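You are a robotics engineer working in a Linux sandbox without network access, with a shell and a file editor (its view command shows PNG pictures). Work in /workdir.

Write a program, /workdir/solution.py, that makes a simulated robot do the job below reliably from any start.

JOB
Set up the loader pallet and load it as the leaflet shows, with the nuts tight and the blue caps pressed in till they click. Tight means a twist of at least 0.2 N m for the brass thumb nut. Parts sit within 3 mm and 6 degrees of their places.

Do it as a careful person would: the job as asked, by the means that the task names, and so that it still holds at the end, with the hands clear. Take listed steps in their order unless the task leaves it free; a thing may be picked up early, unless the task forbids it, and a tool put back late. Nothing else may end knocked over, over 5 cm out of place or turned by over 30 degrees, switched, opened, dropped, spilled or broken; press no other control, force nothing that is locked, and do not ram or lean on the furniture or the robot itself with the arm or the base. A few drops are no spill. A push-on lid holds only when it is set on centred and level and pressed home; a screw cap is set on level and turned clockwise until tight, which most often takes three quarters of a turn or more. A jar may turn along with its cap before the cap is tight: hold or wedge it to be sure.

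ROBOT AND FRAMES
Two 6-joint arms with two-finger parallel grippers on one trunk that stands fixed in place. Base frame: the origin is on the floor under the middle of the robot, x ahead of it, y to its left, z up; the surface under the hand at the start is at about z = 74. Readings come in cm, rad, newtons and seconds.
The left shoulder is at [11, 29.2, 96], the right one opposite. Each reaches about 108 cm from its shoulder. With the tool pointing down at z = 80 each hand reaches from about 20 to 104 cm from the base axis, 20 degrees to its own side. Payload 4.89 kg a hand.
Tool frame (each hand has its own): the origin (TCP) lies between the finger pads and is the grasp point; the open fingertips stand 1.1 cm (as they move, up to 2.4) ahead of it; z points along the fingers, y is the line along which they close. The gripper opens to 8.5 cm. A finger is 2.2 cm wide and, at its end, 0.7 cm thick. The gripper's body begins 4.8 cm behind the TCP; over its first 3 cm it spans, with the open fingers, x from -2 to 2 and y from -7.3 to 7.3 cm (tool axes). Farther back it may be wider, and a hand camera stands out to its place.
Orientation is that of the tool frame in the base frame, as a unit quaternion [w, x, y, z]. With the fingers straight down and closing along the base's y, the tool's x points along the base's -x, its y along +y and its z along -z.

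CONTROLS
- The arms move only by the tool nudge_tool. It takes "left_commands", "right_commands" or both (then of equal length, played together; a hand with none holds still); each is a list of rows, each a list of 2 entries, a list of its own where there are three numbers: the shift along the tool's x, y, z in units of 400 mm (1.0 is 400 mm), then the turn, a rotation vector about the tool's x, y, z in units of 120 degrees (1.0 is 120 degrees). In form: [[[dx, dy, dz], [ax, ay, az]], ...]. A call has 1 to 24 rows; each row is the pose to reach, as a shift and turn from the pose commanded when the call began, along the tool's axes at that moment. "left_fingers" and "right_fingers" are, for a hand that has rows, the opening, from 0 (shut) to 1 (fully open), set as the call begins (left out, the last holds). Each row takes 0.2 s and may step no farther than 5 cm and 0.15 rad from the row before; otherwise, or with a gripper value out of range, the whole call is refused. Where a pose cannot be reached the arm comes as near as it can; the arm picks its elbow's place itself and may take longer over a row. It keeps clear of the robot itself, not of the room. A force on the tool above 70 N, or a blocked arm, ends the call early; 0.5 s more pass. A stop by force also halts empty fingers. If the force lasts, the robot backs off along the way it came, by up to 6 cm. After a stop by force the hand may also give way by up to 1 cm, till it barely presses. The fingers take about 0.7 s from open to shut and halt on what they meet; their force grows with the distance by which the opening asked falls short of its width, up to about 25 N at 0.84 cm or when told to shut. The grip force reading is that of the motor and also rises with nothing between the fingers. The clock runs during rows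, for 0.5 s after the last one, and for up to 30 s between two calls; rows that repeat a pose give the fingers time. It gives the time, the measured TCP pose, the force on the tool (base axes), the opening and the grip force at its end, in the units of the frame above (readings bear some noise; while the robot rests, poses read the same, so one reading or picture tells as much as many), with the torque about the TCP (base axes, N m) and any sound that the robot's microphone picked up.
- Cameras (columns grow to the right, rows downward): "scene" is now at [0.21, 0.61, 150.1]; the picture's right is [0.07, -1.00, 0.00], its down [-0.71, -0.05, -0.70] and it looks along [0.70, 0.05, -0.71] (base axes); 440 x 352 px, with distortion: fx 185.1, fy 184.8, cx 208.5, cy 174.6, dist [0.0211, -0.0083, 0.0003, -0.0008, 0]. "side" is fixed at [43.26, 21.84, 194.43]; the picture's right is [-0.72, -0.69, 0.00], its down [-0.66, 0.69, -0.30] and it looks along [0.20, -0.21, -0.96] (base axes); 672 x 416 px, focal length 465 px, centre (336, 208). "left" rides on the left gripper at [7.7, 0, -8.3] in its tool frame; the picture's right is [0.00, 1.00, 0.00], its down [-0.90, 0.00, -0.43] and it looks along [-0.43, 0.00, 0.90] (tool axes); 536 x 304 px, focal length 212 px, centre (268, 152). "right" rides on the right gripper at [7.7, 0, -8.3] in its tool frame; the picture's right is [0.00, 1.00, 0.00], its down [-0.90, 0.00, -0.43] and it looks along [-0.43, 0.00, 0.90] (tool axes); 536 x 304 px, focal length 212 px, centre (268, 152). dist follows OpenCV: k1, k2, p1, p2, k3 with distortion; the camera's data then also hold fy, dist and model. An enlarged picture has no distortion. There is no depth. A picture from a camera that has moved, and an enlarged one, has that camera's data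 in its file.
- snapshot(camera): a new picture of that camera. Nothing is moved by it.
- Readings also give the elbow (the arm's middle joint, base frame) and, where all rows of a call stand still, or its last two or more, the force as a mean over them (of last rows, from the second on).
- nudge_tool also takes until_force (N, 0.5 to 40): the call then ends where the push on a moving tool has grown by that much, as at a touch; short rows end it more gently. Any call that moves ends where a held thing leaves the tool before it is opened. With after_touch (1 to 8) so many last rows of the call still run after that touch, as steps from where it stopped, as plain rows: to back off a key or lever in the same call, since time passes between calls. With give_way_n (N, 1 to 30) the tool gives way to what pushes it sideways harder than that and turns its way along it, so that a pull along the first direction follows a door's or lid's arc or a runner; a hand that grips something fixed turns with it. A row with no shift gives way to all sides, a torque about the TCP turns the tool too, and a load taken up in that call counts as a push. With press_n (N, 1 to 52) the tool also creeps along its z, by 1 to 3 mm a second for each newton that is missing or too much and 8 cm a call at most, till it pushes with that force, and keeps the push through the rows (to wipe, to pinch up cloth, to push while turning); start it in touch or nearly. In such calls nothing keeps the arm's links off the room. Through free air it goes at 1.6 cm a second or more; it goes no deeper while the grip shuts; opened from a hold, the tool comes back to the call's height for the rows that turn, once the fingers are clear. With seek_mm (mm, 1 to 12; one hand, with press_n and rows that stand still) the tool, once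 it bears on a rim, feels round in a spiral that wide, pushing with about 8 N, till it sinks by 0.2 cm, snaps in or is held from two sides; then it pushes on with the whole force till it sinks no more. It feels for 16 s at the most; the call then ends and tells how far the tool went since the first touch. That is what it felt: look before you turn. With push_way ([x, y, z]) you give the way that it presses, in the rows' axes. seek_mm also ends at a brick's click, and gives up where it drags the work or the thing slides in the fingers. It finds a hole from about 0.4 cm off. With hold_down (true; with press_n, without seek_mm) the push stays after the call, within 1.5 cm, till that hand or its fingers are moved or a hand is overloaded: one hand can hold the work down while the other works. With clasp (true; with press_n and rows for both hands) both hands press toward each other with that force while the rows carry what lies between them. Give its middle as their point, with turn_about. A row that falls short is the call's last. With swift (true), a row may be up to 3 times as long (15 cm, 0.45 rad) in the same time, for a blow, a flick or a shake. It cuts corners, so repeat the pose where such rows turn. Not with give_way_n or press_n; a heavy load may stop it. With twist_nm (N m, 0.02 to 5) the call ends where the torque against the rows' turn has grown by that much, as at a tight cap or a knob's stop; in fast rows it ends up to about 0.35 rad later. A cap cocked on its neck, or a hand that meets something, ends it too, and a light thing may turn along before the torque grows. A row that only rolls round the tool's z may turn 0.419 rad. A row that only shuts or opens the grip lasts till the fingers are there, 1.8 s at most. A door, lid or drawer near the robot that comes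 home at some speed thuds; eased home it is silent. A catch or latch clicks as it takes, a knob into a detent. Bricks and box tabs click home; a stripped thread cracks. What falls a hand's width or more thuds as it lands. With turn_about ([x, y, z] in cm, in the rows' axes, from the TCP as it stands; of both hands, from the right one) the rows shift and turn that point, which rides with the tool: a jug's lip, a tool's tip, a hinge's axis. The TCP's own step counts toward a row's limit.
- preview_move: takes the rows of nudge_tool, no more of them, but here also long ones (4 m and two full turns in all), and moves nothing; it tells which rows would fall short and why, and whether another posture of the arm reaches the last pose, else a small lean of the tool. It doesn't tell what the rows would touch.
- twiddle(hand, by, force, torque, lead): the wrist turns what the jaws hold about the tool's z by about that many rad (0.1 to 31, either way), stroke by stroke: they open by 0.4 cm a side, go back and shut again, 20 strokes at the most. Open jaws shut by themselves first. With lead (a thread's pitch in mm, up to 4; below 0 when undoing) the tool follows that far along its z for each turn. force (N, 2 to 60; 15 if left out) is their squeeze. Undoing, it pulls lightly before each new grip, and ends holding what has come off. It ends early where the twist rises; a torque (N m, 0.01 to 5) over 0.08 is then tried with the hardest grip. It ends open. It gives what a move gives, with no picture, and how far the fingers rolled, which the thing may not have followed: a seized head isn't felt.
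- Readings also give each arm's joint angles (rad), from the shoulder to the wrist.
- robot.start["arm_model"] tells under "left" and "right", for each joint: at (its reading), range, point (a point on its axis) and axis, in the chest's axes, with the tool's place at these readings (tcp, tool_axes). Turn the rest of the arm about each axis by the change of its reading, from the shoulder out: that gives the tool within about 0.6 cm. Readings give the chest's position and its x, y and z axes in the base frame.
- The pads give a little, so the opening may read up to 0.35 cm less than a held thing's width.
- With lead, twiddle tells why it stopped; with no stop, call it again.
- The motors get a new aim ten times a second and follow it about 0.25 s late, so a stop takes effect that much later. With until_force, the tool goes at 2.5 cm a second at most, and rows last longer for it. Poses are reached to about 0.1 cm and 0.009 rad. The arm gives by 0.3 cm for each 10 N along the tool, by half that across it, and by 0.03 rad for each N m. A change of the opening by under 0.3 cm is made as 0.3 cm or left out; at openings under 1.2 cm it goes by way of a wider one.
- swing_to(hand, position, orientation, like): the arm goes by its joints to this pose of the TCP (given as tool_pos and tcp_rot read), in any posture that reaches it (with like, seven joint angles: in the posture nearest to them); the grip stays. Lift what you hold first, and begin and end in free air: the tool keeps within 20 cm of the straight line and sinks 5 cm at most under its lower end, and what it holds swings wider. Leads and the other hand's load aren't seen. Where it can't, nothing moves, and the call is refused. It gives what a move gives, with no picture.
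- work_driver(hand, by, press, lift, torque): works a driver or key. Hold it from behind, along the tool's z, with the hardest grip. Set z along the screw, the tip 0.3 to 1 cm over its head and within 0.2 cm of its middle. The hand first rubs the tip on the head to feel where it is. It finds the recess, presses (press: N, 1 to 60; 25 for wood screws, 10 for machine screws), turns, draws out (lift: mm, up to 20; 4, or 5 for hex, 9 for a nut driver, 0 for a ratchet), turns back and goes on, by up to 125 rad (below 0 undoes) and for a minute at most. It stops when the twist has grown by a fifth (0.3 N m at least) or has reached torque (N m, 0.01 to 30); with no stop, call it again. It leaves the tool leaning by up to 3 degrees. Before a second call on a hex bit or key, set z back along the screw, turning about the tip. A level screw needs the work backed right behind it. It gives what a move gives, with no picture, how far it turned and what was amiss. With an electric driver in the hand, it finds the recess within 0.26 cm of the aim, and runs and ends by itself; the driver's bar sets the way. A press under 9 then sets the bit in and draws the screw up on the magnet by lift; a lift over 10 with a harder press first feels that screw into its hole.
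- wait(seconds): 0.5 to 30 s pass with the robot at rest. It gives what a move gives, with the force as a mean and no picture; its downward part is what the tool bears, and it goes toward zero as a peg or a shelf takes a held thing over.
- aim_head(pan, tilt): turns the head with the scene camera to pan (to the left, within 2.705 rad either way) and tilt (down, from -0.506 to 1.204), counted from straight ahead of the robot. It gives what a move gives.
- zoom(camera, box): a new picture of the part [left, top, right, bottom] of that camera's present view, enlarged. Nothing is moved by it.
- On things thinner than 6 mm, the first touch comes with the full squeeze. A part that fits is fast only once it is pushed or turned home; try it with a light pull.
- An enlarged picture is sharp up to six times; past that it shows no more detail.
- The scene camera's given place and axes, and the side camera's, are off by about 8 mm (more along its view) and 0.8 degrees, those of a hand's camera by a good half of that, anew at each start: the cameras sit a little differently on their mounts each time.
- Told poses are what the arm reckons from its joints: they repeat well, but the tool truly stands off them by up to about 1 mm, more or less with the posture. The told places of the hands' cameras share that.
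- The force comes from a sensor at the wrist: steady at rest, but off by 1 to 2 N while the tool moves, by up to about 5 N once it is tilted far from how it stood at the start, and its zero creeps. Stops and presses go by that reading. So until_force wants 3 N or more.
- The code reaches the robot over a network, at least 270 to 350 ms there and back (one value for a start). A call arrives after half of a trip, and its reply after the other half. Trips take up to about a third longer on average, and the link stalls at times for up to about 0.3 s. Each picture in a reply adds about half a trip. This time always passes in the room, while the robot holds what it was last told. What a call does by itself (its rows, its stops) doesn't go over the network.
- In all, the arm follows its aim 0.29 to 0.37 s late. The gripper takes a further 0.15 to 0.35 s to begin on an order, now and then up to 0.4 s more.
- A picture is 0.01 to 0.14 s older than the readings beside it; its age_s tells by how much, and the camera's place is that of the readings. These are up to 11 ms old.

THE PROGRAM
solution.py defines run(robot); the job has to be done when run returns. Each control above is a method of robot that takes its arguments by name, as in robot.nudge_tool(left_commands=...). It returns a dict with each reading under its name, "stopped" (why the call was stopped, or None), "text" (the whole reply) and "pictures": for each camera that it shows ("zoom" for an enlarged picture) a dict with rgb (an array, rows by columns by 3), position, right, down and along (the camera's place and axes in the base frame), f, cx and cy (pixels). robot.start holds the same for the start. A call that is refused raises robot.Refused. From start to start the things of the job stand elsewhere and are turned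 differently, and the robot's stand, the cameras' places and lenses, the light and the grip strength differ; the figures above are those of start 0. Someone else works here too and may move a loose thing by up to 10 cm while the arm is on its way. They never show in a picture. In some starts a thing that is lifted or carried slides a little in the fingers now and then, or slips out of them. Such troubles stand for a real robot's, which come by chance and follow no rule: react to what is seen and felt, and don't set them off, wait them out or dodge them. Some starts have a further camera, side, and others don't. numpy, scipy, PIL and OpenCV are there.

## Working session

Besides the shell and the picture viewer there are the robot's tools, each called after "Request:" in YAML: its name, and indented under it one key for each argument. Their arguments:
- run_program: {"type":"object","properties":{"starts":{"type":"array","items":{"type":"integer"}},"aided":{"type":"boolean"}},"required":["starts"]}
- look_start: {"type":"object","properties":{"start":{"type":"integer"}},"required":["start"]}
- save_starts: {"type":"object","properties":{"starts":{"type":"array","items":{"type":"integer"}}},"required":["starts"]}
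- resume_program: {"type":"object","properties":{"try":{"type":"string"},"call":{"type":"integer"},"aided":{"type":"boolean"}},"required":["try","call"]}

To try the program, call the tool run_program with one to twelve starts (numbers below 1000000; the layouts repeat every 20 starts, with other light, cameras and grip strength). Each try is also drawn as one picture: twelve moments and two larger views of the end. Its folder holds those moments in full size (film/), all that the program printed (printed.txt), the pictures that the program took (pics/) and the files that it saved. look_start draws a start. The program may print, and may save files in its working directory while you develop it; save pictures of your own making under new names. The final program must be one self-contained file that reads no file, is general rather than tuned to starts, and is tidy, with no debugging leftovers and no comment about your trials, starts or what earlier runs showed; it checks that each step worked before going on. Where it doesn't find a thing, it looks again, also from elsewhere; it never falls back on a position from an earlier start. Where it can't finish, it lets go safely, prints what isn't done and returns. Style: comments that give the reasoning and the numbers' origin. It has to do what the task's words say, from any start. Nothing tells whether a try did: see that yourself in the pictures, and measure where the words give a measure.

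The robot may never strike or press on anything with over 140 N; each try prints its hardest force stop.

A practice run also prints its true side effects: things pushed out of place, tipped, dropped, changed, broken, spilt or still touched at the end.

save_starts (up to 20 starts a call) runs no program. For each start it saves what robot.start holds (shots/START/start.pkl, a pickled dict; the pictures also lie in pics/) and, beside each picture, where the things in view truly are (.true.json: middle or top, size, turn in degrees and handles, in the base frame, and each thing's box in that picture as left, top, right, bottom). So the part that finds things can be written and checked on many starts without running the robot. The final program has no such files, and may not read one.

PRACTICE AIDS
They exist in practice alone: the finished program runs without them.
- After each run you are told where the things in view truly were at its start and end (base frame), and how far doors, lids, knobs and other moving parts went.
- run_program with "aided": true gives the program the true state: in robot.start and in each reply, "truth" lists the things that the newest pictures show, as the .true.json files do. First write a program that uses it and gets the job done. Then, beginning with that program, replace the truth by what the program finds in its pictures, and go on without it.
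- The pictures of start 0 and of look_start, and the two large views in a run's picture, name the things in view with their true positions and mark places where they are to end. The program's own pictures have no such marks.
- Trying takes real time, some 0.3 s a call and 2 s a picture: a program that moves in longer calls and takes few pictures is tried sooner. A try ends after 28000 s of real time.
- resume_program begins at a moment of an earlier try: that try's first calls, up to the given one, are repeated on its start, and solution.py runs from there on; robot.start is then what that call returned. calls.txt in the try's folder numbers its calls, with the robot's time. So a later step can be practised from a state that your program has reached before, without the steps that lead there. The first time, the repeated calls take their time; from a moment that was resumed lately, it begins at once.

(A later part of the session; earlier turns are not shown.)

```bash
cd /workdir; cat src/h_job.py
```

```text
# --------------------------------------------------------------------- job

PITCH = 0.125         # of the studs, M8
NUT_PERCH = 0.7       # a nut rests this high over the plate before it is turned
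TIGHT = 0.2           # N m, from the job
TOUCH = 4.0           # N; the reading wanders by up to 2 N in a move
SEATED = 0.25         # a part that ends higher than this may stand on something
FASTENED = ('nut', 'cap')


class Job(Rig):
    def __init__(self, robot):
        super().__init__(robot)
        self.sites, self.planner = [], None
        self.strayed = []     # parts that have to be found again
        self.stance = None    # the last one that a hand went to
        self.searches = 0     # in a row without a find

    # ---- seeing a part in the fingers and at its site

    def see_hold(self, arm, view):
        """Fits how the part lies in the fingers; it may have slid or swung between the pads."""
        shape, pivot, is_plate = arm.held.shape, invert(arm.hold)[:3, 3], arm.held.kind == 'plate'

        def fitted(start, spread, reach):
            spread = [*spread, 0.1 if is_plate else FIXED]
            x = fit([view], shape, lambda x: [invert(arm.mount) @ varied(start, x, pivot)], spread, reach)
            return varied(start, x, pivot)

        def score(hold):
            return view.score(shape, view.tool @ hold)[0]

        if is_plate:
            swings = lattice([0], [0], [0, 0.4, 0.8], [0], span(0.3, 0.03), span(0.21, 0.03))
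            tries = [view.search(shape, view.tool @ varied(arm.hold, swings, pivot), 0.45)]
        else:
            slides = [lattice(span(1, 0.2), [0], np.arange(-0.6, 2.5, 0.2), [0], [pitch], [0])
                      for pitch in span(MOST_TILT.get(arm.held.kind, np.pi), np.pi / 16)]
            tries = [view.search(shape, view.tool @ varied(arm.hold, slide, shape.middle), 0.25) for slide in slides]
        likeliest = [invert(view.tool) @ pose for pose, _ in sorted(tries, key=lambda found: -found[1])[:3]]
        near, *far = (fitted(start, [0.5, 0.1, 0.5, 0.03, 0.1], 0.5) for start in [arm.hold, *likeliest])
        # The camera tells a slide along the fingers poorly from one across them, so
        # each freer fit has to be clearly better than the one before.
        hold = near if is_plate else fitted(arm.hold, [0.3, 0.1, FIXED, FIXED, FIXED], 0.3)
        if score(near) > score(hold) + 0.1:
            hold = near
        if max(map(score, far)) > max(score(hold), score(near), 0.3) + 0.1:
            hold = max(far, key=score)
        arm.hold = hold

    def unhidden(self, view, site):
        """The view without the parts that stand round a site or hang over it."""
        around = [thing for thing in self.bench.things if thing.kind not in ('plate', 'spacer')
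                  and length(thing.pose[:2, 3] - site.pose[:2, 3]) > 1]
        return view.without(around + ([view.arm.load] if view.arm.held else []))

    def see_site(self, view, site):
        """Where a site is in this view.  Part and mark share the camera's errors, so these cancel."""
        view, mark = self.unhidden(view, site), site.mark
        turn = 0.005 if mark.shape.radius > 5 else FIXED
        pose = refine([view], mark.shape, mark.pose, [0.15, 0.15, FIXED, FIXED, FIXED, turn], 0.3)
        if view.score(mark.shape, pose)[0] < 0.4:
            return site.pose
        return pose @ invert(mark.pose) @ site.pose

    def see_placed(self, view, site):
        """The pose of the part that sits at a site, or None."""
        view = self.unhidden(view, site)
        pose = settle([view], site.kind, site.pose)
        return pose if view.score(SHAPES[site.kind], pose)[0] > 0.35 and site.seats(pose) else None

    def confirm(self, site, view):
        """Checks that a part sits at its site, in this view or else in a closer one; gives its pose."""
        thing, pose = site.thing, self.see_placed(view, site)
        if pose is None:
            arm = self.face(thing.middle, 24, obstacles=self.bench.obstacles([thing]))
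            pose = self.see_placed(arm.view(thing.points, 3), site) if arm else None
        if pose is None:
            site.thing, site.fault, thing.placed = None, None, False
            raise Lost(thing, 'does not show at its site')
        return pose

    def inspect(self):
        """Looks over the pallet for parts that have left their sites.  Spacers lie hidden; nuts and caps are fast."""
        arm = self.face(self.bench.at(0, 0, 2), 36)
        if arm:
            view = arm.view(self.bench.pallet.points, 2)
            for site in self.sites:
                if site.thing and site.kind not in ('spacer', *FASTENED):
                    self.confirm(site, view)

    # ---- taking and letting go

    def hover(self, stance):
        """Goes over a stance, high enough for the camera to see past the fingers and their load."""
        arm, target, self.stance = stance.arm, stance.target, stance
        height = 8 if not arm.held else (target.depth if isinstance(target, Site) else 0) + 3.5
        opening = None if arm.held else stance.opening
        self.travel(arm, self.aloft(arm, raised(stance.tool, height), opening or arm.opening), opening)

    def is_over(self, stance):
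        """Whether the hand can go straight down to the stance."""
        arm = stance.arm
        above = arm.drawn_in(raised(stance.tool, arm.aim[2, 3] - stance.tool[2, 3]))
        return length(above[:3, 3] - arm.aim[:3, 3]) < 1.5 and angle_between(above, arm.aim) < 0.12

    def pick(self, take):
        arm, thing = take.arm, take.target
        for _ in range(3):
            self.hover(take)
            thing.quality = 0    # this view comes last and is the nearest
            Survey(arm.view(), self.bench).update()
            if thing not in self.bench.things:
                raise Lost(thing, 'has gone from its place')
            take = self.planner.likewise(take, thing)
            if not take:
                return
            if self.is_over(take):
                break
        else:
            raise Lost(thing, 'does not show where it stands')
        if abs(arm.opening - take.opening) > 0.3:
            arm.grip(take.opening)
        if arm.feel(take.tool, TOUCH, 0.5):
            if arm.pose[2, 3] > take.tool[2, 3] + 0.3:
                self.planner.failed.append(take.tool)
                raise Lost(thing, 'is not where the fingers went down')
            arm.rise(0.2)    # that was the table
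        arm.grip(0)
        if abs(arm.opening - take.width) > 0.3:
            arm.grip(take.opening)
            self.planner.failed.append(take.tool)
            raise Lost(thing, 'was missed by the fingers')
        self.bench.things.remove(thing)
        arm.held, arm.hold, thing.failures = thing, take.hold.copy(), 0
        arm.hold[[0, 2], 3] = (invert(arm.pose) @ take.pose)[[0, 2], 3]    # along y the pads centre it
        arm.rise(3)

    def let_go(self, arm, opening):
        thing = arm.release()
        self.bench.things.append(thing)
        arm.grip(opening)
        return thing

    def set_aside(self, arm, sites):
        """Puts the held part down on a free spot, as nearly upright as the hold allows."""
        thing, origin, stance = arm.held, arm.held.middle, self.planner.resting_place(arm, sites)
        if stance:
            self.hover(stance)
            view = arm.view()
            self.see_hold(arm, view)
            Survey(view, self.bench).update()
            stance = self.planner.loaded(arm, stance.target)
        if not stance:
            raise Trouble(f'there is no room to put down a {thing.kind}')
        if not self.is_over(stance):
            self.hover(stance)
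        if not arm.feel(raised(stance.tool, 1), TOUCH, 0.5):
            arm.feel(raised(stance.tool, -0.2), TOUCH, 0.2)
        thing.failures += 1
        # If it stops early at one spot after another, the part hangs lower than is thought.
        if arm.pose[2, 3] > stance.tool[2, 3] + 0.6 and thing.failures < 5:
            self.bench.surface[self.bench.ground.cells(stance.target.points)] = OTHER
            raise Trouble(f'something is in the way under a {thing.kind}')
        settles = thing.kind != 'plate' and tilt_of(stance.pose) > 0.05
        self.let_go(arm, stance.opening + settles)
        thing.pose, thing.shifted = stance.pose, True
        arm.rise(3)
        if settles:
            self.strayed.append(thing)
        elif thing.kind == 'plate':
            self.look(origin, 30)    # it may have hidden something

    # ---- fitting

    def insert(self, arm, site, pose):
        """Lowers the held part into its site; tells whether it has gone in."""
        def gap():
            return arm.load.pose[2, 3] - pose[2, 3] - perch

        perch = {'nut': NUT_PERCH, 'cap': 0.11}.get(site.kind, 0)   # a cap stands proud till it is pressed
        goal = pose @ invert(arm.hold)
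        if not arm.feel(raised(goal, site.depth + 0.5), TOUCH, 0.5):
            arm.feel(raised(goal, perch - 0.15), TOUCH + 1, 0.2)
        # A nut on the stud's rim is hardly higher than one on its middle, so it always feels round.
        if site.kind == 'nut' or SEATED < gap() < site.depth + 0.3:
            arm.press(8, seek_mm=3 if site.kind == 'nut' else 4)
            if gap() > SEATED:
                arm.feel(raised(arm.aim, -gap() - 0.15), TOUCH + 1, 0.2)
        # A part on a rim is a whole depth too high; under half of that it has only slid in the fingers.
        return abs(gap()) < {'nut': 0.35, 'plate': 0.35}.get(site.kind, site.depth / 2)

    def holds_fast(self, arm):
        """A light pull, less than a hub weighs."""
        start = arm.pose
        arm.glide(start)
        before = arm.force[2]
        arm.glide(raised(start, 0.22))
        fast = arm.force[2] < before - 2.5
        arm.glide(start)
        return fast

    def click_in(self, arm):
        """A cap clicks at about 19 N."""
        arm.heard = ''
        for force in (28, 42):
            arm.press(force, 8)
            if 'snap' in arm.heard or 'click' in arm.heard:
                return True
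        return self.holds_fast(arm)

    def screw(self, arm, axis, angle, step, **options):
        """Turns the hand clockwise about an upright axis, sinking with the thread; gives the angle gone."""
        start, before = arm.aim, arm.posture(arm.pose)[1]
        angles = np.linspace(0, angle, int(np.ceil(abs(angle) / step)) + 1)[1:]
        rows = frame(axis - np.outer(np.maximum(angles, 0) * PITCH / (2 * np.pi), UP)) @ spin(-angles) @ frame(-axis) @ start
        for part in np.array_split(rows, (len(rows) - 1) // ROWS + 1):
            stopped = arm.send(part, **options)['stopped']
            if stopped:
                break
        return before - arm.posture(arm.pose)[1], stopped

    def start_nut(self, arm):
        """The first stroke, which takes the thread; tells whether it did."""
        self.screw(arm, arm.load.pose[:3, 3], FIRST_STROKE, ROW_TURN)
        return self.holds_fast(arm)

    def tighten(self, arm, site, axis, opening):
        """Spins a started nut down stroke by stroke, then measures the twist in small steps."""
        end, hold = ROLL_LIMIT - 0.15, ideal_hold('nut', 0)
        for _ in range(14):    # twice as many as the thread takes
            upright = frame(axis) @ spin(yaw_of(arm.aim @ DOWN)) @ invert(hold)
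            arm.glide(upright)
            self.screw(arm, axis, arm.posture(upright)[1] - end, ROW_ROLL)
            zero = arm.twist
            arm.grip(0)
            if abs(arm.opening - GRIPS['nut'][0]) > 0.3:
                arm.grip(opening)
                return False
            near = axis[2] - site.pose[2, 3] < 0.2
            gone, stopped = self.screw(arm, axis, 2 * end - 0.4, ROW_ROLL / (2 if near else 1), twist_nm=0.12)
            axis = axis - gone * PITCH / (2 * np.pi) * UP
            twists = [0]
            while stopped and len(twists) < 16 and max(twists) < 1.5 * TIGHT:
                self.screw(arm, axis, 0.04, 0.04)
                twists.append(arm.twist - zero)
            arm.grip(opening)
            if max(twists) > 1.2 * TIGHT:
                return True
        return False

    def fill(self, site, thing, pose):
        site.thing, thing.placed, thing.pose = thing, True, pose
        # A hub has 2 mm of play in its pocket, and its cap has to follow.
        for cap in self.sites:
            if site.kind == 'hub' and cap.kind == 'cap' and cap.mark.collides(thing):
                cap.pose, cap.mark.pose = pose @ invert(cap.mark.pose) @ cap.pose, pose

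    def place(self, put):
        arm, site, thing = put.arm, put.target, put.arm.held
        thing.failures += 1
        for _ in range(3):
            self.hover(put)
            view = arm.view(np.vstack([arm.load.points, Thing(site.kind, site.pose).points]), 4)
            self.see_hold(arm, view)
            put = self.planner.loaded(arm, site)
            if not put:
                return
            if self.is_over(put):
                break
        else:
            raise Trouble(f'a {site.kind} keeps moving in the fingers')
        if not self.insert(arm, site, self.see_site(view, site) @ invert(site.pose) @ put.pose):
            raise Trouble(f'a {site.kind} did not go in')
        if site.kind == 'cap' and not self.click_in(arm):
            raise Trouble('a cap did not click')
        if site.kind == 'nut' and not self.start_nut(arm):
            raise Trouble('a nut did not take the thread')
        opening = GRIPS['nut'][0] + 1.0 if site.kind == 'nut' else put.opening
        axis = self.let_go(arm, opening).pose[:3, 3]
        self.fill(site, thing, site.pose)
        if site.kind == 'nut':
            site.fault = 'is not tight'
            if self.tighten(arm, site, axis, opening):
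                site.fault = None
        arm.rise(3)
        # The twist and the click have proved a nut and a cap; the others are looked at.
        if site.fault or site.kind not in FASTENED:
            self.travel(arm, self.aloft(arm, raised(put.tool, 8), arm.opening))
            self.fill(site, thing, self.confirm(site, arm.view(thing.points, 3)))

    # ---- the order of work

    def recover(self, thing):
        """Looks for a part round the place where it was last known."""
        if thing in self.bench.things:
            self.bench.things.remove(thing)
        self.seek(thing.kind, at_height(thing.middle[:2] + np.vstack([(0, 0), ring_of(14, 4)]), TABLE_Z))

    def search(self, kind):
        """Looks for a part all over the table from other places, then under the plates."""
        self.searches += 1
        if self.searches > 5:
            raise Stuck(f'a {kind} is not to be found')
        plates = [plate for plate in self.bench.loose('plate') if not plate.shifted]
        if plates and self.searches > 1:
            # Spacers and nuts are laid out on the left, so the plate there is the likelier one.
            take = self.planner.first([max(plates, key=lambda plate: plate.pose[1, 3])])
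            if take:
                return self.pick(take)
        targets = [target for arm in self.arms for target in self.survey_spots(arm, 9 * (-1) ** self.searches)]
        self.seek(kind, targets, slant=0.1 * self.searches)

    def step(self, sites):
        """One thing to do for these sites, which are all of the kind that is due."""
        kind, planner = sites[0].kind, self.planner
        for arm in self.arms:
            if arm.held:
                baffled = arm.held.failures >= 2    # a fresh grip may help, or something is amiss on the pallet
                ready = arm.held.kind == kind and not is_fallen(arm.held) and not baffled
                put = cheapest(planner.loaded(arm, site) for site in sites if ready)
                if put:
                    return self.place(put)
                self.set_aside(arm, sites)
                return self.inspect() if baffled else None
        if self.strayed:
            self.recover(self.strayed[-1])
            self.strayed.pop()
            return
        things = self.bench.loose(kind)
        if not things:
            return self.search(kind)
        self.searches = 0
        for site, thing in itertools.product(sites, things):
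            if kind not in FASTENED and site.seats(thing.pose):    # it has fallen into place
                return self.fill(site, thing, thing.pose)
        take = planner.direct(things, sites)
        if not take:
            # It goes by way of a free spot, unless something else has to move first.
            take = planner.first(things)
            if not (take and planner.first(sites, [take.target])):
                take = planner.culprit(sites if take else things)
        if not take:
            raise Stuck(f'no {kind} can be brought to its site')
        self.pick(take)

    def work(self):
        """Goes on step by step.  The 20 parts take two steps each; the rest is for mishaps."""
        troubles = 0
        for _ in range(160):
            self.stance = None
            try:
                if not self.sites:
                    self.prepare()
                    self.sites, self.planner = lay_out(self.bench.pallet.pose), Planner(self.bench, self.arms)
                waiting = [site for site in self.sites if not site.thing]
                if not waiting:
                    return self.inspect()
                self.step([site for site in waiting if site.kind == waiting[0].kind])
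            except (Trouble, self.robot.Refused) as trouble:
                print(trouble)
                troubles += 1
                if troubles > (25 if self.sites else 2):
                    raise Stuck('too much has gone wrong')
                if isinstance(trouble, Lost):
                    self.strayed.append(trouble.thing)
                elif self.stance:
                    self.planner.failed.append(self.stance.tool)
        raise Stuck('the work does not get on')

    def lower(self, arm):
        """Lets go of a part for which no spot was found, once it bears on whatever is beneath."""
        arm.feel(raised(arm.aim, TABLE_Z - arm.load.points[:, 2].min() - 0.5), TOUCH, 0.5)
        self.let_go(arm, arm.opening + 1.5)
        arm.rise(3)

    def withdraw(self):
        """Puts down whatever is held and takes the hands clear, whichever of that can be done."""
        for arm in self.arms if self.bench else ():
            for action in (lambda: arm.held and self.set_aside(arm, []), lambda: arm.held and self.lower(arm),
                           lambda: self.park(arm)):
                try:
                    action()
                except (Trouble, self.robot.Refused) as trouble:
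                    print(trouble)

    def report(self):
        left = [f'a {site.kind} {site.fault or "is not in place"}' for site in self.sites if site.fault or not site.thing]
        if not self.sites:
            left = ['nothing has been fitted']
        print('not done: ' + '; '.join(left) if left else 'done')


def run(robot):
    job = Job(robot)
    try:
        job.work()
    except Stuck as reason:
        print('giving up:', reason)
    finally:
        job.withdraw()
        job.report()
```

```bash
cd /workdir; cat dev/tail.py dev/lib.py dev/x_slip.py dev/show.py dev/t25.py
```

```text
# ======== development hooks ========
import pickle as _pk, sys as _sys, time as _time, traceback as _tb
_n = [0]; _t = [0]
np.set_printoptions(suppress=True, precision=2, linewidth=200)
_log = open('moves.txt', 'w')
def _say(*a):
    _log.write('   # ' + ' '.join(str(x) for x in a) + '\n'); _log.flush()
def _d6(a, b, pivot=(0, 0, 0)):
    return np.r_[spot(b, pivot) - spot(a, pivot), np.degrees(turn_of(b @ invert(a)))].round(2)
def _att(p): return '%s tilt %.0f dir %.0f' % (p[:3, 3].round(2), np.degrees(tilt_of(p)), np.degrees(np.arctan2(p[1, 2], p[0, 2])))
def _wrap(cls, name, after=None, before=None):
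    old = getattr(cls, name) if cls else globals()[name]
    def _w(*a, **k):
        memo = before(*a, **k) if before else None
        r = old(*a, **k)
        if after: after(memo, r, *a, **k)
        return r
    if cls: setattr(cls, name, _w)
    else: globals()[name] = _w
def _callers(skip=1):
    f = _sys._getframe(skip + 1); names = []
    while f and f.f_code.co_name != 'run':
        if f.f_code.co_name[0] not in '_<': names.append(f.f_code.co_name)
        f = f.f_back
    return names
def _vi(m, r, self, picture, arm=None):
    self.tag = '%03d_%s' % (_n[0], [n for n in _callers() if n != 'view'][0]); _n[0] += 1
    d = dict(picture); d['png'] = cv2.imencode('.png', d.pop('rgb'))[1]
    if arm: d.update(arm=arm.name, pose=arm.pose, opening=arm.opening, mount=arm.mount, held=arm.held and arm.held.kind, hold=arm.hold)
    _pk.dump(d, open('v%s.pkl' % self.tag, 'wb'))
_wrap(View, '__init__', _vi)
_oread = Arm.read
def _read(self, r):
    _oread(self, r); self._r = r; _t[0] = r['t']; return r
Arm.read = _read
_os = Arm.send
def _send(self, poses, opening=None, **o):
    try: return _os(self, poses, opening, **o)
    finally:
        r = self._r; o.pop('push_way', 0)
        _log.write('%.1f %s %s rows %d op %s %s -> %s err %s roll %.2f lean %.0f F %s Mz %.2f w %.2f %s %s\n' % (r['t'], self.name[0], '<'.join(_callers(0)[:3]), len(poses), opening and round(opening, 2), o or '', np.round(self.pose[:3, 3], 2).tolist(), np.round(self.pose[:3, 3] - poses[-1][:3, 3], 2).tolist(), self.posture(self.pose)[1], np.degrees(lean_of(self.pose)), self.force.tolist(), self.twist, self.opening, (r.get('stopped') or '')[:110], ' | '.join(l[:200] for l in r['text'].split('\n') if not l.startswith(('left', 'right', 't:', 'chest', 'head ', 'stopped')))[:300]))
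        _log.flush()
Arm.send = _send
_wrap(Job, 'see_hold', lambda old, r, self, arm, view: _say('HOLD', view.tag, arm.held.kind, _d6(old, arm.hold, invert(old)[:3, 3]), np.round([view.score(arm.held.shape, view.tool @ h)[0] for h in (old, arm.hold)], 2)), lambda self, arm, view: arm.hold)
_wrap(Job, 'see_site', lambda m, r, self, view, site: _say('SITE', view.tag, site.mark.kind.replace(' ', '_'), _d6(site.pose, r), 'fallback' if r is site.pose else ''))
_wrap(Job, 'see_placed', lambda m, r, self, view, site: _say('PLACED', view.tag, site.kind, *(('NONE', np.round(self.unhidden(view, site).score(SHAPES[site.kind], settle([view], site.kind, site.pose)), 2)) if r is None else (_d6(site.pose, r), np.round(self.unhidden(view, site).score(SHAPES[site.kind], r), 2)))))
_wrap(Job, 'pick', None, lambda self, take: _say('PICK', take.target.kind, take.arm.name, 'cost %.2f' % take.cost, _att(take.target.pose), 'lean %.0f width %.1f' % (np.degrees(lean_of(take.tool)), take.width), ''.join(sorted(t.kind[0] for t in self.bench.loose()))))
_wrap(Job, 'insert', lambda m, r, self, arm, site, pose: _say('INSERT', site.kind, 'gap %.2f' % (arm.load.pose[2, 3] - pose[2, 3] - {'nut': NUT_PERCH, 'cap': 0.11}.get(site.kind, 0)), r, 'xy', (arm.load.pose - pose)[:2, 3]))
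_wrap(Job, 'tighten', lambda m, r, *a: _say('TIGHT', r))
_wrap(Planner, 'resting_place', lambda m, r, self, arm, sites: _say('REST', arm.held.kind, r and (_att(r.pose), 'lean %.0f cost %.2f' % (np.degrees(lean_of(r.tool)), r.cost)), 'cpu %.0f' % (_time.process_time() - m)), lambda *a: _time.process_time())
_wrap(None, 'identify', lambda m, r, views, kind, point: _say('IDENT', views[0].tag, kind, 'at', point, '->', _att(r[0]), 'score %.2f' % r[1], 'cpu %.0f' % (_time.process_time() - m)), lambda *a: _time.process_time())
_wrap(Survey, 'strays', lambda m, r, self, kind: r and _say('STRAY', self.view.tag, kind, *['%s %.2f' % (p[:2].round(1), s) for p, s in r[:6]]))
_print = print
def print(*a):
    _print('%.0f' % _t[0], *a); _say('PRINT', *a)
def _state(self, what):
    st = dict(pallet=self.bench.pallet.pose, furniture=[(t.kind, t.pose) for t in self.bench.furniture], surface=self.bench.surface,
              things=[(t.kind, t.pose, t.placed, t.quality) for t in self.bench.things], mounts=[a.mount for a in self.arms])
    _pk.dump(st, open('state%03d.pk' % _n[0], 'wb'))
    _say('STEP', what, 'view', _n[0], 'cpu %.0f' % _time.process_time())
_wrap(Job, 'step', None, lambda self, sites: _state(self, sites[0].kind))
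_orun = run
def run(robot):
    try: _orun(robot)
    except Exception: _print(_tb.format_exc()[-900:])
import pickle,glob,time,json,os,sys
exec(open('/workdir/main.py').read())
from PIL import Image
np.set_printoptions(suppress=True,precision=2,linewidth=220)
class FakeRobot:
    def __init__(s,n): s.start=pickle.load(open(f'/workdir/shots/{n%20}/start.pkl','rb'))
def load(f,arms):
    d=pickle.load(open(f,'rb')); d['rgb']=cv2.imdecode(d['png'],1); arm=None
    if 'arm' in d:
        arm=arms[d['arm']=='right']; arm.pose=d['pose']; arm.opening=d['opening']
    v=View(d,arm); v.d=d; v.tag=os.path.basename(f)[1:-4]; return v
def overlay(v,items,scale=1,rot=True):
    im=cv2.resize(v.image.clip(0,255).astype(np.uint8),None,fx=scale,fy=scale,interpolation=cv2.INTER_CUBIC)
    for k,(kind,pose,*col) in enumerate(items):
        rel=v.relative(pose); p,d,_=v.edges(SHAPES[kind],rel)
        for x,y in (v.pixels(apply(rel,p))*scale).astype(int): im[y,x]=col[0] if col else (0,255,0)
    return np.ascontiguousarray(im[::-1,::-1] if rot and v.arm else im)
def mont(ims,cols,out='/tmp/a.png',labels=None):
    H=max(i.shape[0] for i in ims); W=max(i.shape[1] for i in ims); m=np.zeros((H*((len(ims)-1)//cols+1),W*cols,3),np.uint8)
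    for k,i in enumerate(ims):
        y,x=k//cols*H,k%cols*W; m[y:y+i.shape[0],x:x+i.shape[1]]=i
        if labels: cv2.putText(m,str(labels[k]),(x+3,y+12),0,0.42,(255,0,255))
    Image.fromarray(m).save(out)
def truth(s): return json.load(open(f'/workdir/shots/{s%20}/pics/000_scene.true.json'))['things']
KIND={'cast blank':'blank','finished hub':'hub','pocket plate':'plate','brass thumb nut':'nut','yellow lot marker':'marker','plate spacer':'spacer'}
def dataset(d):
    s=int(d.split('start')[1].strip('/')); r=FakeRobot(s); A=[Arm(r,'left'),Arm(r,'right')]
    vs=[load(f,A) for f in sorted(glob.glob(f'/workdir/runs/{d}/v*.pkl'))]
    c=pickle.load(open(f'/workdir/runs/{d}/cal.pk','rb'))
    for a,(m,P) in zip(A,c): a.mount=m; a.pallet=P
    return s,A,vs
SETS='012_start0 013_start1 013_start2 013_start5 013_start6 013_start7 013_start8 013_start9 013_start11 013_start12 013_start13 012_start15 013_start16 013_start19'.split()
def mapimg(B,T=(),scale=1.6):
    im=np.array([(40,40,40),(150,160,170),(200,140,60),(200,60,60)],np.uint8)[B.surface]
    im=cv2.resize(im,None,fx=scale,fy=scale,interpolation=cv2.INTER_NEAREST)
    C=dict(plate=(255,255,255),spacer=(0,255,255),nut=(255,255,0),cap=(0,0,255),hub=(0,255,0),blank=(255,0,255),marker=(255,128,0))
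    for t in [B.pallet]+B.furniture+B.things:
        for x,y in ((t.points[:,:2]-B.ground.low)/B.ground.step*scale).astype(int):
            if 0<=y<im.shape[0] and 0<=x<im.shape[1]: im[y,x]=C.get(t.kind,(0,0,0))
    return np.ascontiguousarray(im.transpose(1,0,2)[::-1,::-1])
def bench_of(d):
    s=int(d.split('start')[1].strip('/')); r=FakeRobot(s); A=[Arm(r,'left'),Arm(r,'right')]
    c=pickle.load(open(f'/workdir/runs/{d}/cal.pk','rb'))
    B=Bench(c[0][1],[Thing(k,p,True) for k,p in pickle.load(open(f'/workdir/runs/{d}/furn.pk','rb'))])
    M,B.surface=pickle.load(open(f'/workdir/runs/{d}/map.pk','rb')); B.things=[Thing(k,p,False,q) for k,p,q in M]
    return s,A,B
def job_of(d,n=None):
    s=int(d.split('start')[1]); r=FakeRobot(s); J=Job(r)
    fs=sorted(glob.glob(f'/workdir/runs/{d}/state*.pk')); f=fs[0] if n is None else [x for x in fs if int(x[-6:-3])<=n][-1]
    st=pickle.load(open(f,'rb'))
    B=J.bench=Bench(st['pallet'],[Thing(k,p,True) for k,p in st['furniture']]); B.surface=st['surface']
    B.things=[Thing(*t) for t in st['things']]
    for a,m in zip(J.arms,st['mounts']): a.mount=m; a.aim=a.pose=J.parking(a)
    J.sites,J.planner=lay_out(B.pallet.pose),Planner(B,J.arms)
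    for t in B.things:
        if t.placed:
            si=min((x for x in J.sites if x.kind==t.kind),key=lambda x:length(x.pose[:3,3]-t.pose[:3,3])); si.thing=t
    return J
def att(p): return '%s tilt %.0f dir %.0f' % (p[:3, 3].round(2), np.degrees(tilt_of(p)), np.degrees(np.arctan2(p[1, 2], p[0, 2])))


# ---- test only: open the fingers somewhere on the way, and see whether the job still gets done
_ohover = Job.hover
_slips = {'n': 0, 'rng': None, 'last': None}
def _hover(self, stance):
    arm = stance.arm
    if _slips['rng'] is None: _slips['rng'] = np.random.default_rng(int(abs(sum(self.robot.start['left_tool_pos'])) * 100) + SEED)
    rng = _slips['rng']
    if arm.held and isinstance(stance.target, Site) and _slips['n'] < 5 and rng.random() < CHANCE.get(arm.held.kind, 0.2):
        _slips['n'] += 1
        goal = self.aloft(arm, raised(stance.tool, stance.target.depth + 3.5), arm.opening)
        rows = self.aloft(arm, arm.sweep(self.aloft(arm, arm.aim, arm.opening), goal), arm.opening)
        k = int(rng.integers(len(rows)))
        self.travel(arm, rows[max(k - 2, 0)])
        _say('DROP', arm.held.kind, _att(Thing(arm.held.kind, rows[k] @ arm.hold).pose), 'row', k, 'of', len(rows))
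        arm.follow(np.concatenate([rows[max(k - 2, 0):k + 3], rows[k + 2:k + 3] if k + 2 < len(rows) else rows[-1:]]), arm.opening + 1.0)
        arm.grip(arm.opening + 1); arm.grip(0)
    return _ohover(self, stance)
Job.hover = _hover
SEED = 0
CHANCE = {'plate': 0.3, 'marker': 0.5, 'spacer': 0.15}
from lib import *
d=sys.argv[1]; pat=sys.argv[2]; cols=int(sys.argv[3]) if len(sys.argv)>3 else 4
s=int(d.split('start')[1].strip('/')); r=FakeRobot(s); A=[Arm(r,'left'),Arm(r,'right')]
import re
vs=[load(f,A) for f in sorted(glob.glob(f'/workdir/runs/{d}/v*.pkl')) if re.search(pat,os.path.basename(f))]
mont([overlay(v,[]) for v in vs],cols,labels=[v.tag for v in vs])
from lib import *
for d,n,kind in (('016_start0',56,'marker'),('016_start3',60,'marker'),('016_start0',74,'nut'),('016_start0',80,'nut'),('016_start2',60,'nut'),('016_start5',81,'cap')):
    J=job_of(d,n); B,P=J.bench,J.planner
    t=[x for x in B.loose(kind) if is_fallen(x)][0]
    H=band_holds(t); print(d,n,kind,att(t.pose),len(H))
    for e,h,w in H[:9]:
        tool=t.pose@invert(h); line='  effort %.2f w %.1f lean %.0f camside %.1f'%(e,w,np.degrees(lean_of(tool)),tool[2,0])
        for a in J.arms:
            sp,roll,_,j=a.posture(tool)
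            line+=' | %s spare %.0f roll %.1f jz %s clear %.2f %s'%(a.name[0],sp,roll,j[:,2].round(0),a.clearance(tool[None],w+1,B.obstacles([t]))[0],'%.2f'%P.stance(a,h,w,t).cost)
        print(line)
    print('  hemmed',P.hemmed_in(t,[t]))
a=J.arms[1]; print(a.upper,a.fore,a.offset,a.link,a.hand,a.shoulder); print(J.robot.start['arm_model']['right']['range'])
```

```bash
cd /workdir; grep '#' runs/017_start7/moves.txt | head -80; ls runs/017_start7 | head -100 | tr '\n' ' '
```

```text
   # STEP spacer view 39 cpu 86
   # PICK spacer right cost 0.00 [ 52.23 -12.91  74.  ] tilt 0 dir -15 lean 0 width 2.0 bbbccchhhmnnnnppsss
   # STEP spacer view 40 cpu 88
   # HOLD 040_place spacer [-0.03 -0.04  0.   -0.   -0.    0.  ] [0.64 0.76]
   # SITE 040_place stud [ 0.09  0.08 -0.   -0.    0.    0.  ] 
   # INSERT spacer gap 0.04 True xy [0.01 0.08]
   # PLACED 041_place spacer [ 0.07  0.08 -0.   -0.    0.    0.  ] [0.7 1. ]
   # STEP spacer view 42 cpu 89
   # PICK spacer left cost 0.00 [89.43 13.06 74.  ] tilt 0 dir 44 lean 0 width 2.0 bbbccchhhmnnnnppss
   # PRINT a spacer was missed by the fingers
   # STEP spacer view 43 cpu 90
   # IDENT 045_examine spacer at [83.11 11.46 74.75] -> [83.12 11.49 73.96] tilt 1 dir 72 score 0.80 cpu 5
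   # STEP spacer view 47 cpu 99
   # PICK spacer left cost 0.00 [83.13 11.5  74.  ] tilt 0 dir 72 lean 0 width 2.0 bbbccchhhmnnnnppss
   # STEP spacer view 48 cpu 100
   # HOLD 048_place spacer [0.03 0.01 0.   0.   0.   0.  ] [0.59 0.59]
   # SITE 048_place stud [-0.04 -0.02 -0.   -0.   -0.   -0.  ] 
   # INSERT spacer gap 0.09 True xy [-0.06 -0.06]
   # PLACED 049_place spacer [-0.02 -0.06  0.    0.   -0.   -0.  ] [0.72 1.  ]
   # STEP spacer view 50 cpu 101
   # STRAY 050_look spacer [ 41.5 -24.8] 0.22 [ 39.7 -22.7] 0.17 [78.2 -6.9] 0.15 [39.8 -2.5] 0.13 [78.2 -7.9] 0.11
   # IDENT 052_examine spacer at [ 41.51 -24.76  74.8 ] -> [ 42.58 -24.64  78.62] tilt 98 dir 180 score 0.48 cpu 6
   # STEP spacer view 54 cpu 110
   # PICK spacer right cost 1.44 [ 42.58 -24.64  78.62] tilt 98 dir 180 lean 21 width 2.0 bbbccchhhmnnnnpps
   # PRINT a spacer has gone from its place
   # STEP spacer view 55 cpu 115
   # STRAY 055_look spacer [ 54.2 -59.6] 0.45 [ 59.1 -16.7] 0.27 [ 56.9 -54.6] 0.17 [ 38.2 -43.3] 0.16 [ 54.2 -58. ] 0.14 [ 56.9 -58.8] 0.11
   # IDENT 057_examine spacer at [ 54.24 -59.56  74.8 ] -> [ 52.53 -60.48  76.17] tilt 75 dir 63 score 0.06 cpu 6
   # IDENT 059_examine spacer at [ 59.05 -16.66  76.  ] -> [ 57.28 -16.64  73.61] tilt 76 dir 2 score 0.30 cpu 6
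   # IDENT 061_examine spacer at [ 56.87 -54.58  74.8 ] -> [ 55.4  -54.09  73.27] tilt 30 dir 89 score 0.02 cpu 6
   # IDENT 063_examine spacer at [ 38.25 -43.26  74.8 ] -> [ 38.86 -42.23  75.28] tilt 59 dir -1 score 0.13 cpu 6
   # STRAY 065_look spacer [ 78.  -13.4] 0.31 [ 59.4 -19.7] 0.30 [ 78. -17.] 0.28 [ 59.5 -16.9] 0.19 [ 78.  -19.8] 0.17 [ 78.1 -10. ] 0.13
   # STRAY 066_look spacer [ 57.1 -31.7] 0.18 [ 57.  -30.5] 0.17 [ 59.4 -19.8] 0.15 [ 59.4 -17. ] 0.15
   # IDENT 067_examine spacer at [ 78.03 -13.44  76.  ] -> [ 77.97 -12.41  76.15] tilt 84 dir -0 score 0.39 cpu 6
   # IDENT 069_examine spacer at [ 59.44 -19.68  76.  ] -> [ 59.69 -19.24  77.56] tilt 90 dir -179 score 0.33 cpu 6
   # IDENT 071_examine spacer at [ 77.97 -16.96  76.  ] -> [ 78.1  -16.29  74.86] tilt 78 dir 0 score 0.54 cpu 6
   # STEP spacer view 73 cpu 165
   # PRINT giving up: no spacer can be brought to its site
   # PRINT not done: a spacer is not in place; a spacer is not in place; a plate is not in place; a plate is not in place; a nut is not in place; a nut is not in place; a nut is not in place; a nut is not in place; a hub is not in place; a hub is not in place; a hub is not in place; a cap is not in place; a cap is not in place; a cap is not in place; a blank is not in place; a blank is not in place; a blank is not in place; a marker is not in place
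calls.txt film film.png moves.txt pics printed.txt solution.py state039.pk state040.pk state042.pk state043.pk state047.pk state048.pk state050.pk state054.pk state055.pk state073.pk v000_find_bench.pkl v001_calibration_views.pkl v002_calibration_views.pkl v003_calibration_views.pkl v004_calibration_views.pkl v005_calibration_views.pkl v006_calibration_views.pkl v007_calibration_views.pkl v008_calibration_views.pkl v009_calibration_views.pkl v010_look.pkl v011_look.pkl v012_look.pkl v013_look.pkl v014_look.pkl v015_look.pkl v016_look.pkl v017_look.pkl v018_look.pkl v019_look.pkl v020_calibration_views.pkl v021_calibration_views.pkl v022_calibration_views.pkl v023_calibration_views.pkl v024_calibration_views.pkl v025_calibration_views.pkl v026_calibration_views.pkl v027_calibration_views.pkl v028_calibration_views.pkl v029_look.pkl v030_look.pkl v031_look.pkl v032_look.pkl v033_look.pkl v034_look.pkl v035_look.pkl v036_look.pkl v037_look.pkl v038_look.pkl v039_pick.pkl v040_place.pkl v041_place.pkl v042_pick.pkl v043_look.pkl v044_look.pkl v045_examine.pkl v046_examine.pkl v047_pick.pkl v048_place.pkl v049_place.pkl v050_look.pkl v051_look.pkl v052_examine.pkl v053_examine.pkl v054_pick.pkl v055_look.pkl v056_look.pkl v057_examine.pkl v058_examine.pkl v059_examine.pkl v060_examine.pkl v061_examine.pkl v062_examine.pkl v063_examine.pkl v064_examine.pkl v065_look.pkl v066_look.pkl v067_examine.pkl v068_examine.pkl v069_examine.pkl v070_examine.pkl v071_examine.pkl v072_examine.pkl 
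```

```bash
cd /workdir/dev; python3 show.py 017_start7 'v0(50|51|52|53|54|65|71|72)' 3; cat t27.py
```

```text
from lib import *
import re
ims=[];labs=[]
for arg in sys.argv[1:]:
    d,kind=arg.split(':'); J=job_of(d)
    for l in open(f'/workdir/runs/{d}/moves.txt'):
        m=re.search(r'IDENT (\d+)_examine (\w+) at \[(.*?)\]',l)
        if m and kind in (m[2],'all'):
            vs=[load(f'/workdir/runs/{d}/v%03d_examine.pkl'%(int(m[1])+n),J.arms) for n in (0,1)]
            t=time.time(); pose,score=identify(vs,m[2],np.array(m[3].split(),float))
            print(d,m[1],m[2],att(pose),'%.2f'%score,'%.0fs'%(time.time()-t),'| was',l.split('->')[1].strip(),flush=True)
            for v in vs: ims.append(overlay(v,[(m[2],pose)])[30:270,110:430]); labs.append(d[-6:]+' '+v.tag[:3])
mont(ims,4,labels=labs)
```

View /tmp/a.png

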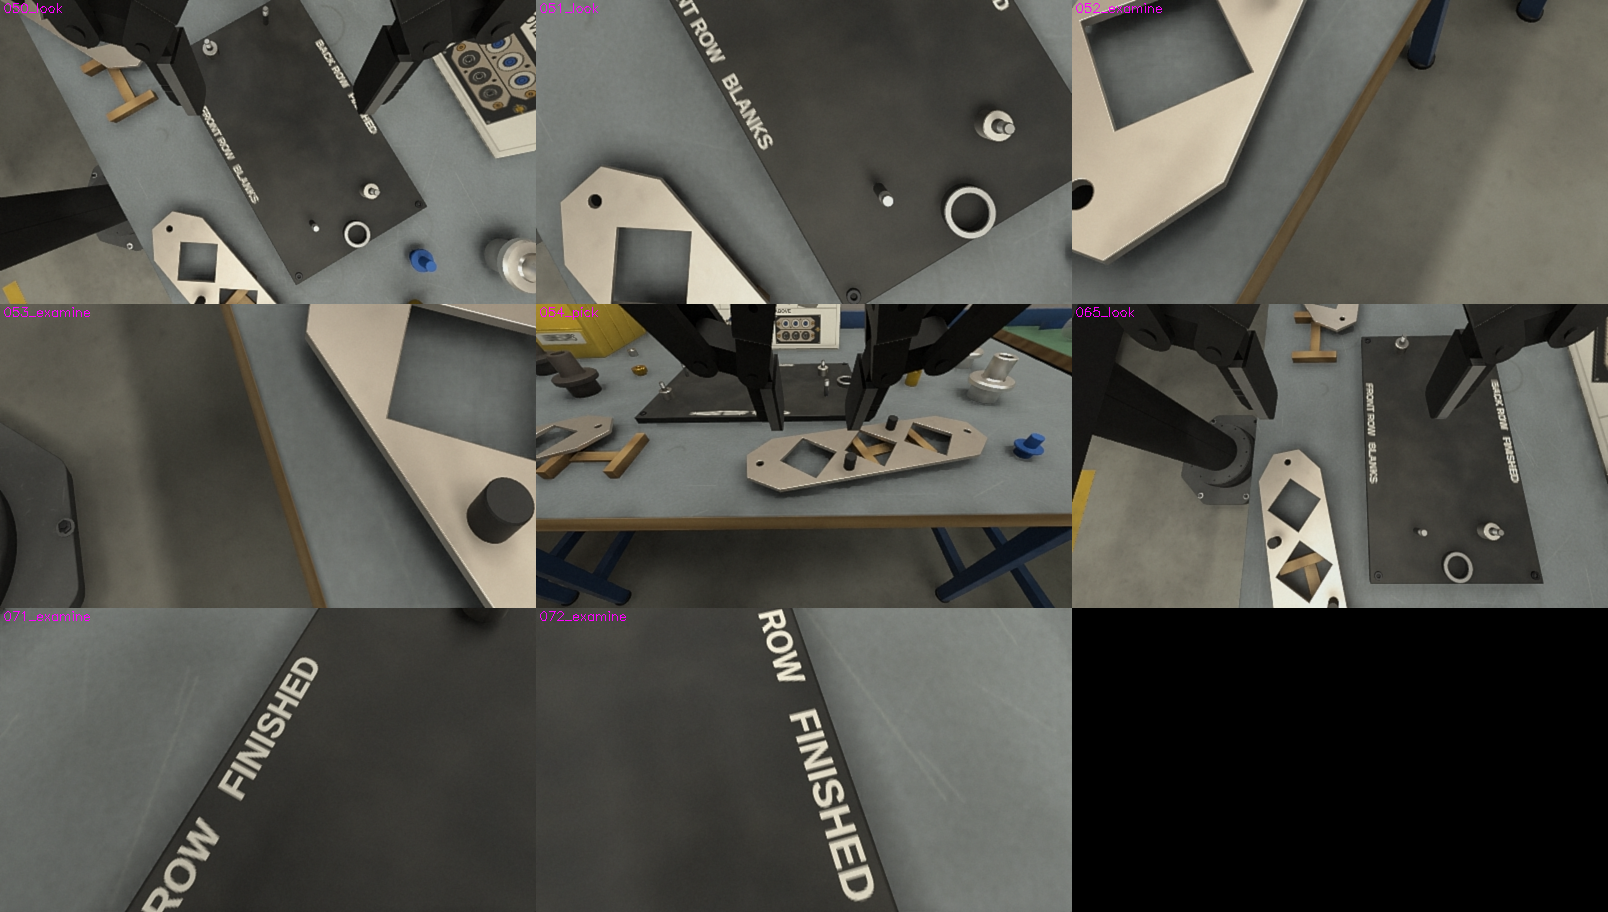

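```bash
cd /workdir; for s in 21 12 14; do echo == $s; grep '#' runs/017_start$s/moves.txt | grep -v 'STEP\|SITE\|PLACED\|INSERT' | cut -c1-190 | tail -32; done
```

```text
== 21
   # IDENT 054_examine spacer at [47.87 -1.12 74.75] -> [47.84 -1.15 74.01] tilt 0 dir 114 score 0.80 cpu 6
   # PICK spacer right cost 0.00 [47.83 -1.14 74.  ] tilt 0 dir 114 lean 0 width 2.0 bbbccchhhmnnnnppssss
   # HOLD 057_place spacer [ 0.07 -0.02  0.    0.   -0.   -0.  ] [0.6  0.62]
   # PICK spacer left cost 0.00 [89.66 28.22 74.  ] tilt 0 dir 153 lean 0 width 2.0 bbbccchhhmnnnnppsss
   # HOLD 060_place spacer [ 0.04  0.02  0.   -0.   -0.    0.  ] [0.62 0.71]
   # PICK spacer left cost 0.00 [52.02 41.67 74.  ] tilt 0 dir 160 lean 0 width 2.0 bbbccchhhmnnnnppss
   # DROP spacer [61.51 27.46 83.  ] tilt 0 dir -93 row 3 of 9
   # PRINT a spacer has left the fingers
   # STRAY 063_look spacer [78.2 -8.7] 0.53 [78.2 -6.3] 0.34 [59.7 -8.7] 0.27 [59.7  1. ] 0.22 [59.7  2.7] 0.22 [59.7 -1.5] 0.20
   # STRAY 064_look spacer [57.6 28.2] 0.13 [61.3 24.1] 0.11
   # IDENT 065_examine spacer at [78.23 -8.73 76.  ] -> [78.73 -8.79 73.84] tilt 18 dir 114 score 0.35 cpu 6
   # IDENT 067_examine spacer at [78.21 -6.25 76.  ] -> [78.17 -7.59 74.9 ] tilt 75 dir 1 score 0.33 cpu 6
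   # IDENT 069_examine spacer at [59.65 -8.73 76.  ] -> [59.07 -8.42 76.67] tilt 86 dir 157 score 0.50 cpu 6
   # PICK spacer left cost 0.02 [99.03 24.69 74.  ] tilt 0 dir -35 lean 11 width 2.0 bbbccchhhmnnnnppss
   # HOLD 072_place spacer [ 0.02  0.01  0.   -0.   -0.    0.  ] [0.63 0.66]
   # PICK spacer right cost 1.39 [59.07 -8.42 76.71] tilt 90 dir 157 lean 14 width 2.0 bbbccchhhmnnnnpps
   # PRINT a spacer has gone from its place
   # STRAY 075_look spacer [52.9 -3.5] 0.13 [59.4 -2.5] 0.13 [59.3  1.6] 0.13 [51.4 -4.2] 0.11 [59.4 -3.6] 0.11
   # STRAY 076_look spacer [59.4 -9.6] 0.13
   # IDENT 077_examine spacer at [52.86 -3.49 74.8 ] -> [53.91 -4.54 74.48] tilt 61 dir -53 score 0.08 cpu 6
   # IDENT 079_examine spacer at [59.4  -2.48 76.  ] -> [59.51 -2.66 74.04] tilt 17 dir -105 score 0.38 cpu 6
   # IDENT 081_examine spacer at [59.34  1.55 76.  ] -> [59.87  0.65 73.82] tilt 30 dir 123 score 0.37 cpu 6
   # IDENT 083_examine spacer at [59.42 -9.65 76.  ] -> [59.49 -9.64 77.74] tilt 43 dir 168 score 0.21 cpu 5
   # STRAY 085_look spacer [70.3 23.9] 0.24 [ 42.4 -15.1] 0.23 [60.5 18.9] 0.22 [60.9 17.8] 0.19 [64.5 19.4] 0.18 [59.8 -3.7] 0.11
   # STRAY 086_look spacer [59.8 -9.7] 0.15 [78.4 -9.8] 0.14 [78.4 -6.5] 0.13
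   # IDENT 087_examine spacer at [70.32 23.88 74.8 ] -> [69.8  22.28 74.74] tilt 93 dir -176 score 0.19 cpu 6
   # IDENT 089_examine spacer at [ 42.42 -15.13  74.8 ] -> [ 40.7  -16.45  75.35] tilt 89 dir -2 score 0.21 cpu 6
   # IDENT 091_examine spacer at [60.5  18.88 74.8 ] -> [59.46 18.9  74.42] tilt 93 dir 164 score 0.18 cpu 5
   # STRAY 093_look spacer [38.3 39. ] 0.23 [78.  -1.2] 0.21 [78.  -3.2] 0.19 [77.9  3.3] 0.19 [78.  -9.4] 0.15 [40.4 28.9] 0.14
   # IDENT 095_examine spacer at [38.32 39.04 74.8 ] -> [38.64 38.98 73.54] tilt 88 dir -11 score 0.43 cpu 3
   # PRINT giving up: no spacer can be brought to its site
   # PRINT not done: a spacer is not in place; a plate is not in place; a plate is not in place; a nut is not in place; a nut is not in place; a nut is not in place; a nut is not in place; a
== 12
   # PICK spacer left cost 0.00 [84.9   0.21 74.  ] tilt 0 dir 105 lean 0 width 2.0 bbbccchhhmnnnnppssss
   # HOLD 040_place spacer [-0.01 -0.01 -0.    0.   -0.   -0.  ] [0.74 0.74]
   # PICK spacer left cost 0.00 [65.48 34.92 74.  ] tilt 0 dir -120 lean 0 width 2.0 bbbccchhhmnnnnppsss
   # DROP spacer [69.48 19.84 83.  ] tilt 0 dir -90 row 3 of 8
   # PRINT a spacer has left the fingers
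   # STRAY 043_look spacer [ 59.8 -13.9] 0.33 [78.5 -8.1] 0.13 [ 59.8 -12.6] 0.11
   # IDENT 045_examine spacer at [ 59.76 -13.94  76.  ] -> [ 59.42 -15.13  73.29] tilt 44 dir 86 score 0.25 cpu 6
   # IDENT 047_examine spacer at [78.48 -8.06 76.  ] -> [78.   -6.8  75.11] tilt 87 dir -0 score 0.43 cpu 4
   # PICK spacer left cost 0.00 [65.38 17.96 74.  ] tilt 0 dir 153 lean 0 width 2.0 bbbccchhhmnnnnppsss
   # HOLD 050_place spacer [-0.07 -0.01 -0.    0.   -0.   -0.  ] [0.46 0.69]
   # PICK spacer right cost 0.03 [55.52 -5.57 74.  ] tilt 0 dir -43 lean 0 width 2.0 bbbccchhhmnnnnppsss
   # DROP spacer [ 70.46 -19.89  83.  ] tilt 0 dir -13 row 4 of 6
   # PRINT a spacer has left the fingers
   # PICK spacer left cost 0.00 [67.51 26.8  74.  ] tilt 0 dir 128 lean 0 width 2.0 bbbccchhhmnnnnppss
   # HOLD 056_place spacer [ 0.06 -0.01 -0.    0.   -0.    0.  ] [0.53 0.72]
   # PRINT giving up: no spacer can be brought to its site
   # PRINT not done: a spacer is not in place; a plate is not in place; a plate is not in place; a nut is not in place; a nut is not in place; a nut is not in place; a nut is not in place; a
== 14
   # STRAY 132_look hub [37.1 24.4] 0.37 [42.7 26.2] 0.24
   # IDENT 134_examine hub at [37.1  24.36 76.64] -> [39.37 23.81 74.09] tilt 89 dir 179 score 0.14 cpu 7
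   # IDENT 136_examine hub at [42.72 26.25 76.64] -> [43.38 28.25 72.52] tilt 59 dir -101 score 0.13 cpu 7
   # STRAY 142_look hub [38.3 17.4] 0.41
   # IDENT 144_examine hub at [38.27 17.44 76.64] -> [37.94 16.93 76.97] tilt 148 dir -34 score 0.17 cpu 6
   # STRAY 148_look hub [ 91.9 -42.8] 0.25
   # IDENT 150_examine hub at [ 91.94 -42.8   76.64] -> [ 95.57 -41.7   75.54] tilt 108 dir -156 score 0.19 cpu 6
   # STRAY 156_look hub [29.6 13.1] 0.13
   # IDENT 158_examine hub at [29.55 13.15 76.64] -> [26.39 14.27 77.68] tilt 73 dir -9 score 0.12 cpu 5
   # STRAY 170_look hub [ 92.  -42.9] 0.25
   # IDENT 172_examine hub at [ 92.02 -42.88  76.64] -> [ 90.34 -43.66  75.94] tilt 85 dir 27 score 0.16 cpu 4
   # STRAY 174_look hub [ 92.  -43.9] 0.25
   # STRAY 180_look hub [32.1 -1.4] 0.16
   # IDENT 182_examine hub at [32.12 -1.37 76.64] -> [34.38 -0.8  76.5 ] tilt 107 dir 175 score 0.13 cpu 6
   # STRAY 184_look hub [37.7 -3.4] 0.57 [ 35.4 -10.3] 0.11
   # IDENT 186_examine hub at [37.72 -3.39 76.64] -> [40.74 -1.87 76.59] tilt 72 dir 178 score 0.07 cpu 6
   # IDENT 188_examine hub at [ 35.37 -10.33  76.64] -> [ 39.75 -12.19  75.21] tilt 77 dir -180 score 0.15 cpu 6
   # STRAY 190_look hub [36.6 21.3] 0.64 [36.7 10.4] 0.34
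   # IDENT 192_examine hub at [36.65 21.33 76.64] -> [39.48 21.79 79.43] tilt 89 dir -180 score 0.16 cpu 6
   # IDENT 194_examine hub at [36.73 10.37 76.64] -> [36.26 13.75 79.75] tilt 108 dir -90 score 0.10 cpu 6
   # STRAY 204_look hub [ 91.5 -43.1] 0.29
   # IDENT 206_examine hub at [ 91.53 -43.13  76.64] -> [ 90.33 -43.67  74.78] tilt 85 dir 29 score 0.16 cpu 6
   # STRAY 214_look hub [29.3  9.8] 0.39
   # IDENT 216_examine hub at [29.32  9.77 76.64] -> [25.91 10.12 78.1 ] tilt 66 dir 0 score 0.21 cpu 4
   # STRAY 226_look hub [ 91.6 -42.9] 0.28 [68.2 -6.1] 0.17
   # IDENT 228_examine hub at [ 91.64 -42.91  76.64] -> [ 95.74 -41.74  75.19] tilt 109 dir -156 score 0.20 cpu 6
   # IDENT 230_examine hub at [68.25 -6.09 77.84] -> [71.86 -6.88 79.46] tilt 94 dir 179 score 0.15 cpu 5
   # STRAY 232_look hub [ 91.7 -44.2] 0.28
   # STRAY 252_look hub [ 80.  -61.2] 0.45
   # IDENT 254_examine hub at [ 79.96 -61.16  76.64] -> [ 80.36 -58.16  77.04] tilt 94 dir -90 score 0.17 cpu 6
   # PRINT giving up: a hub is not to be found
   # PRINT not done: a hub is not in place; a cap is not in place; a cap is not in place; a cap is not in place; a blank is not in place; a blank is not in place; a blank is not in place; a 
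```

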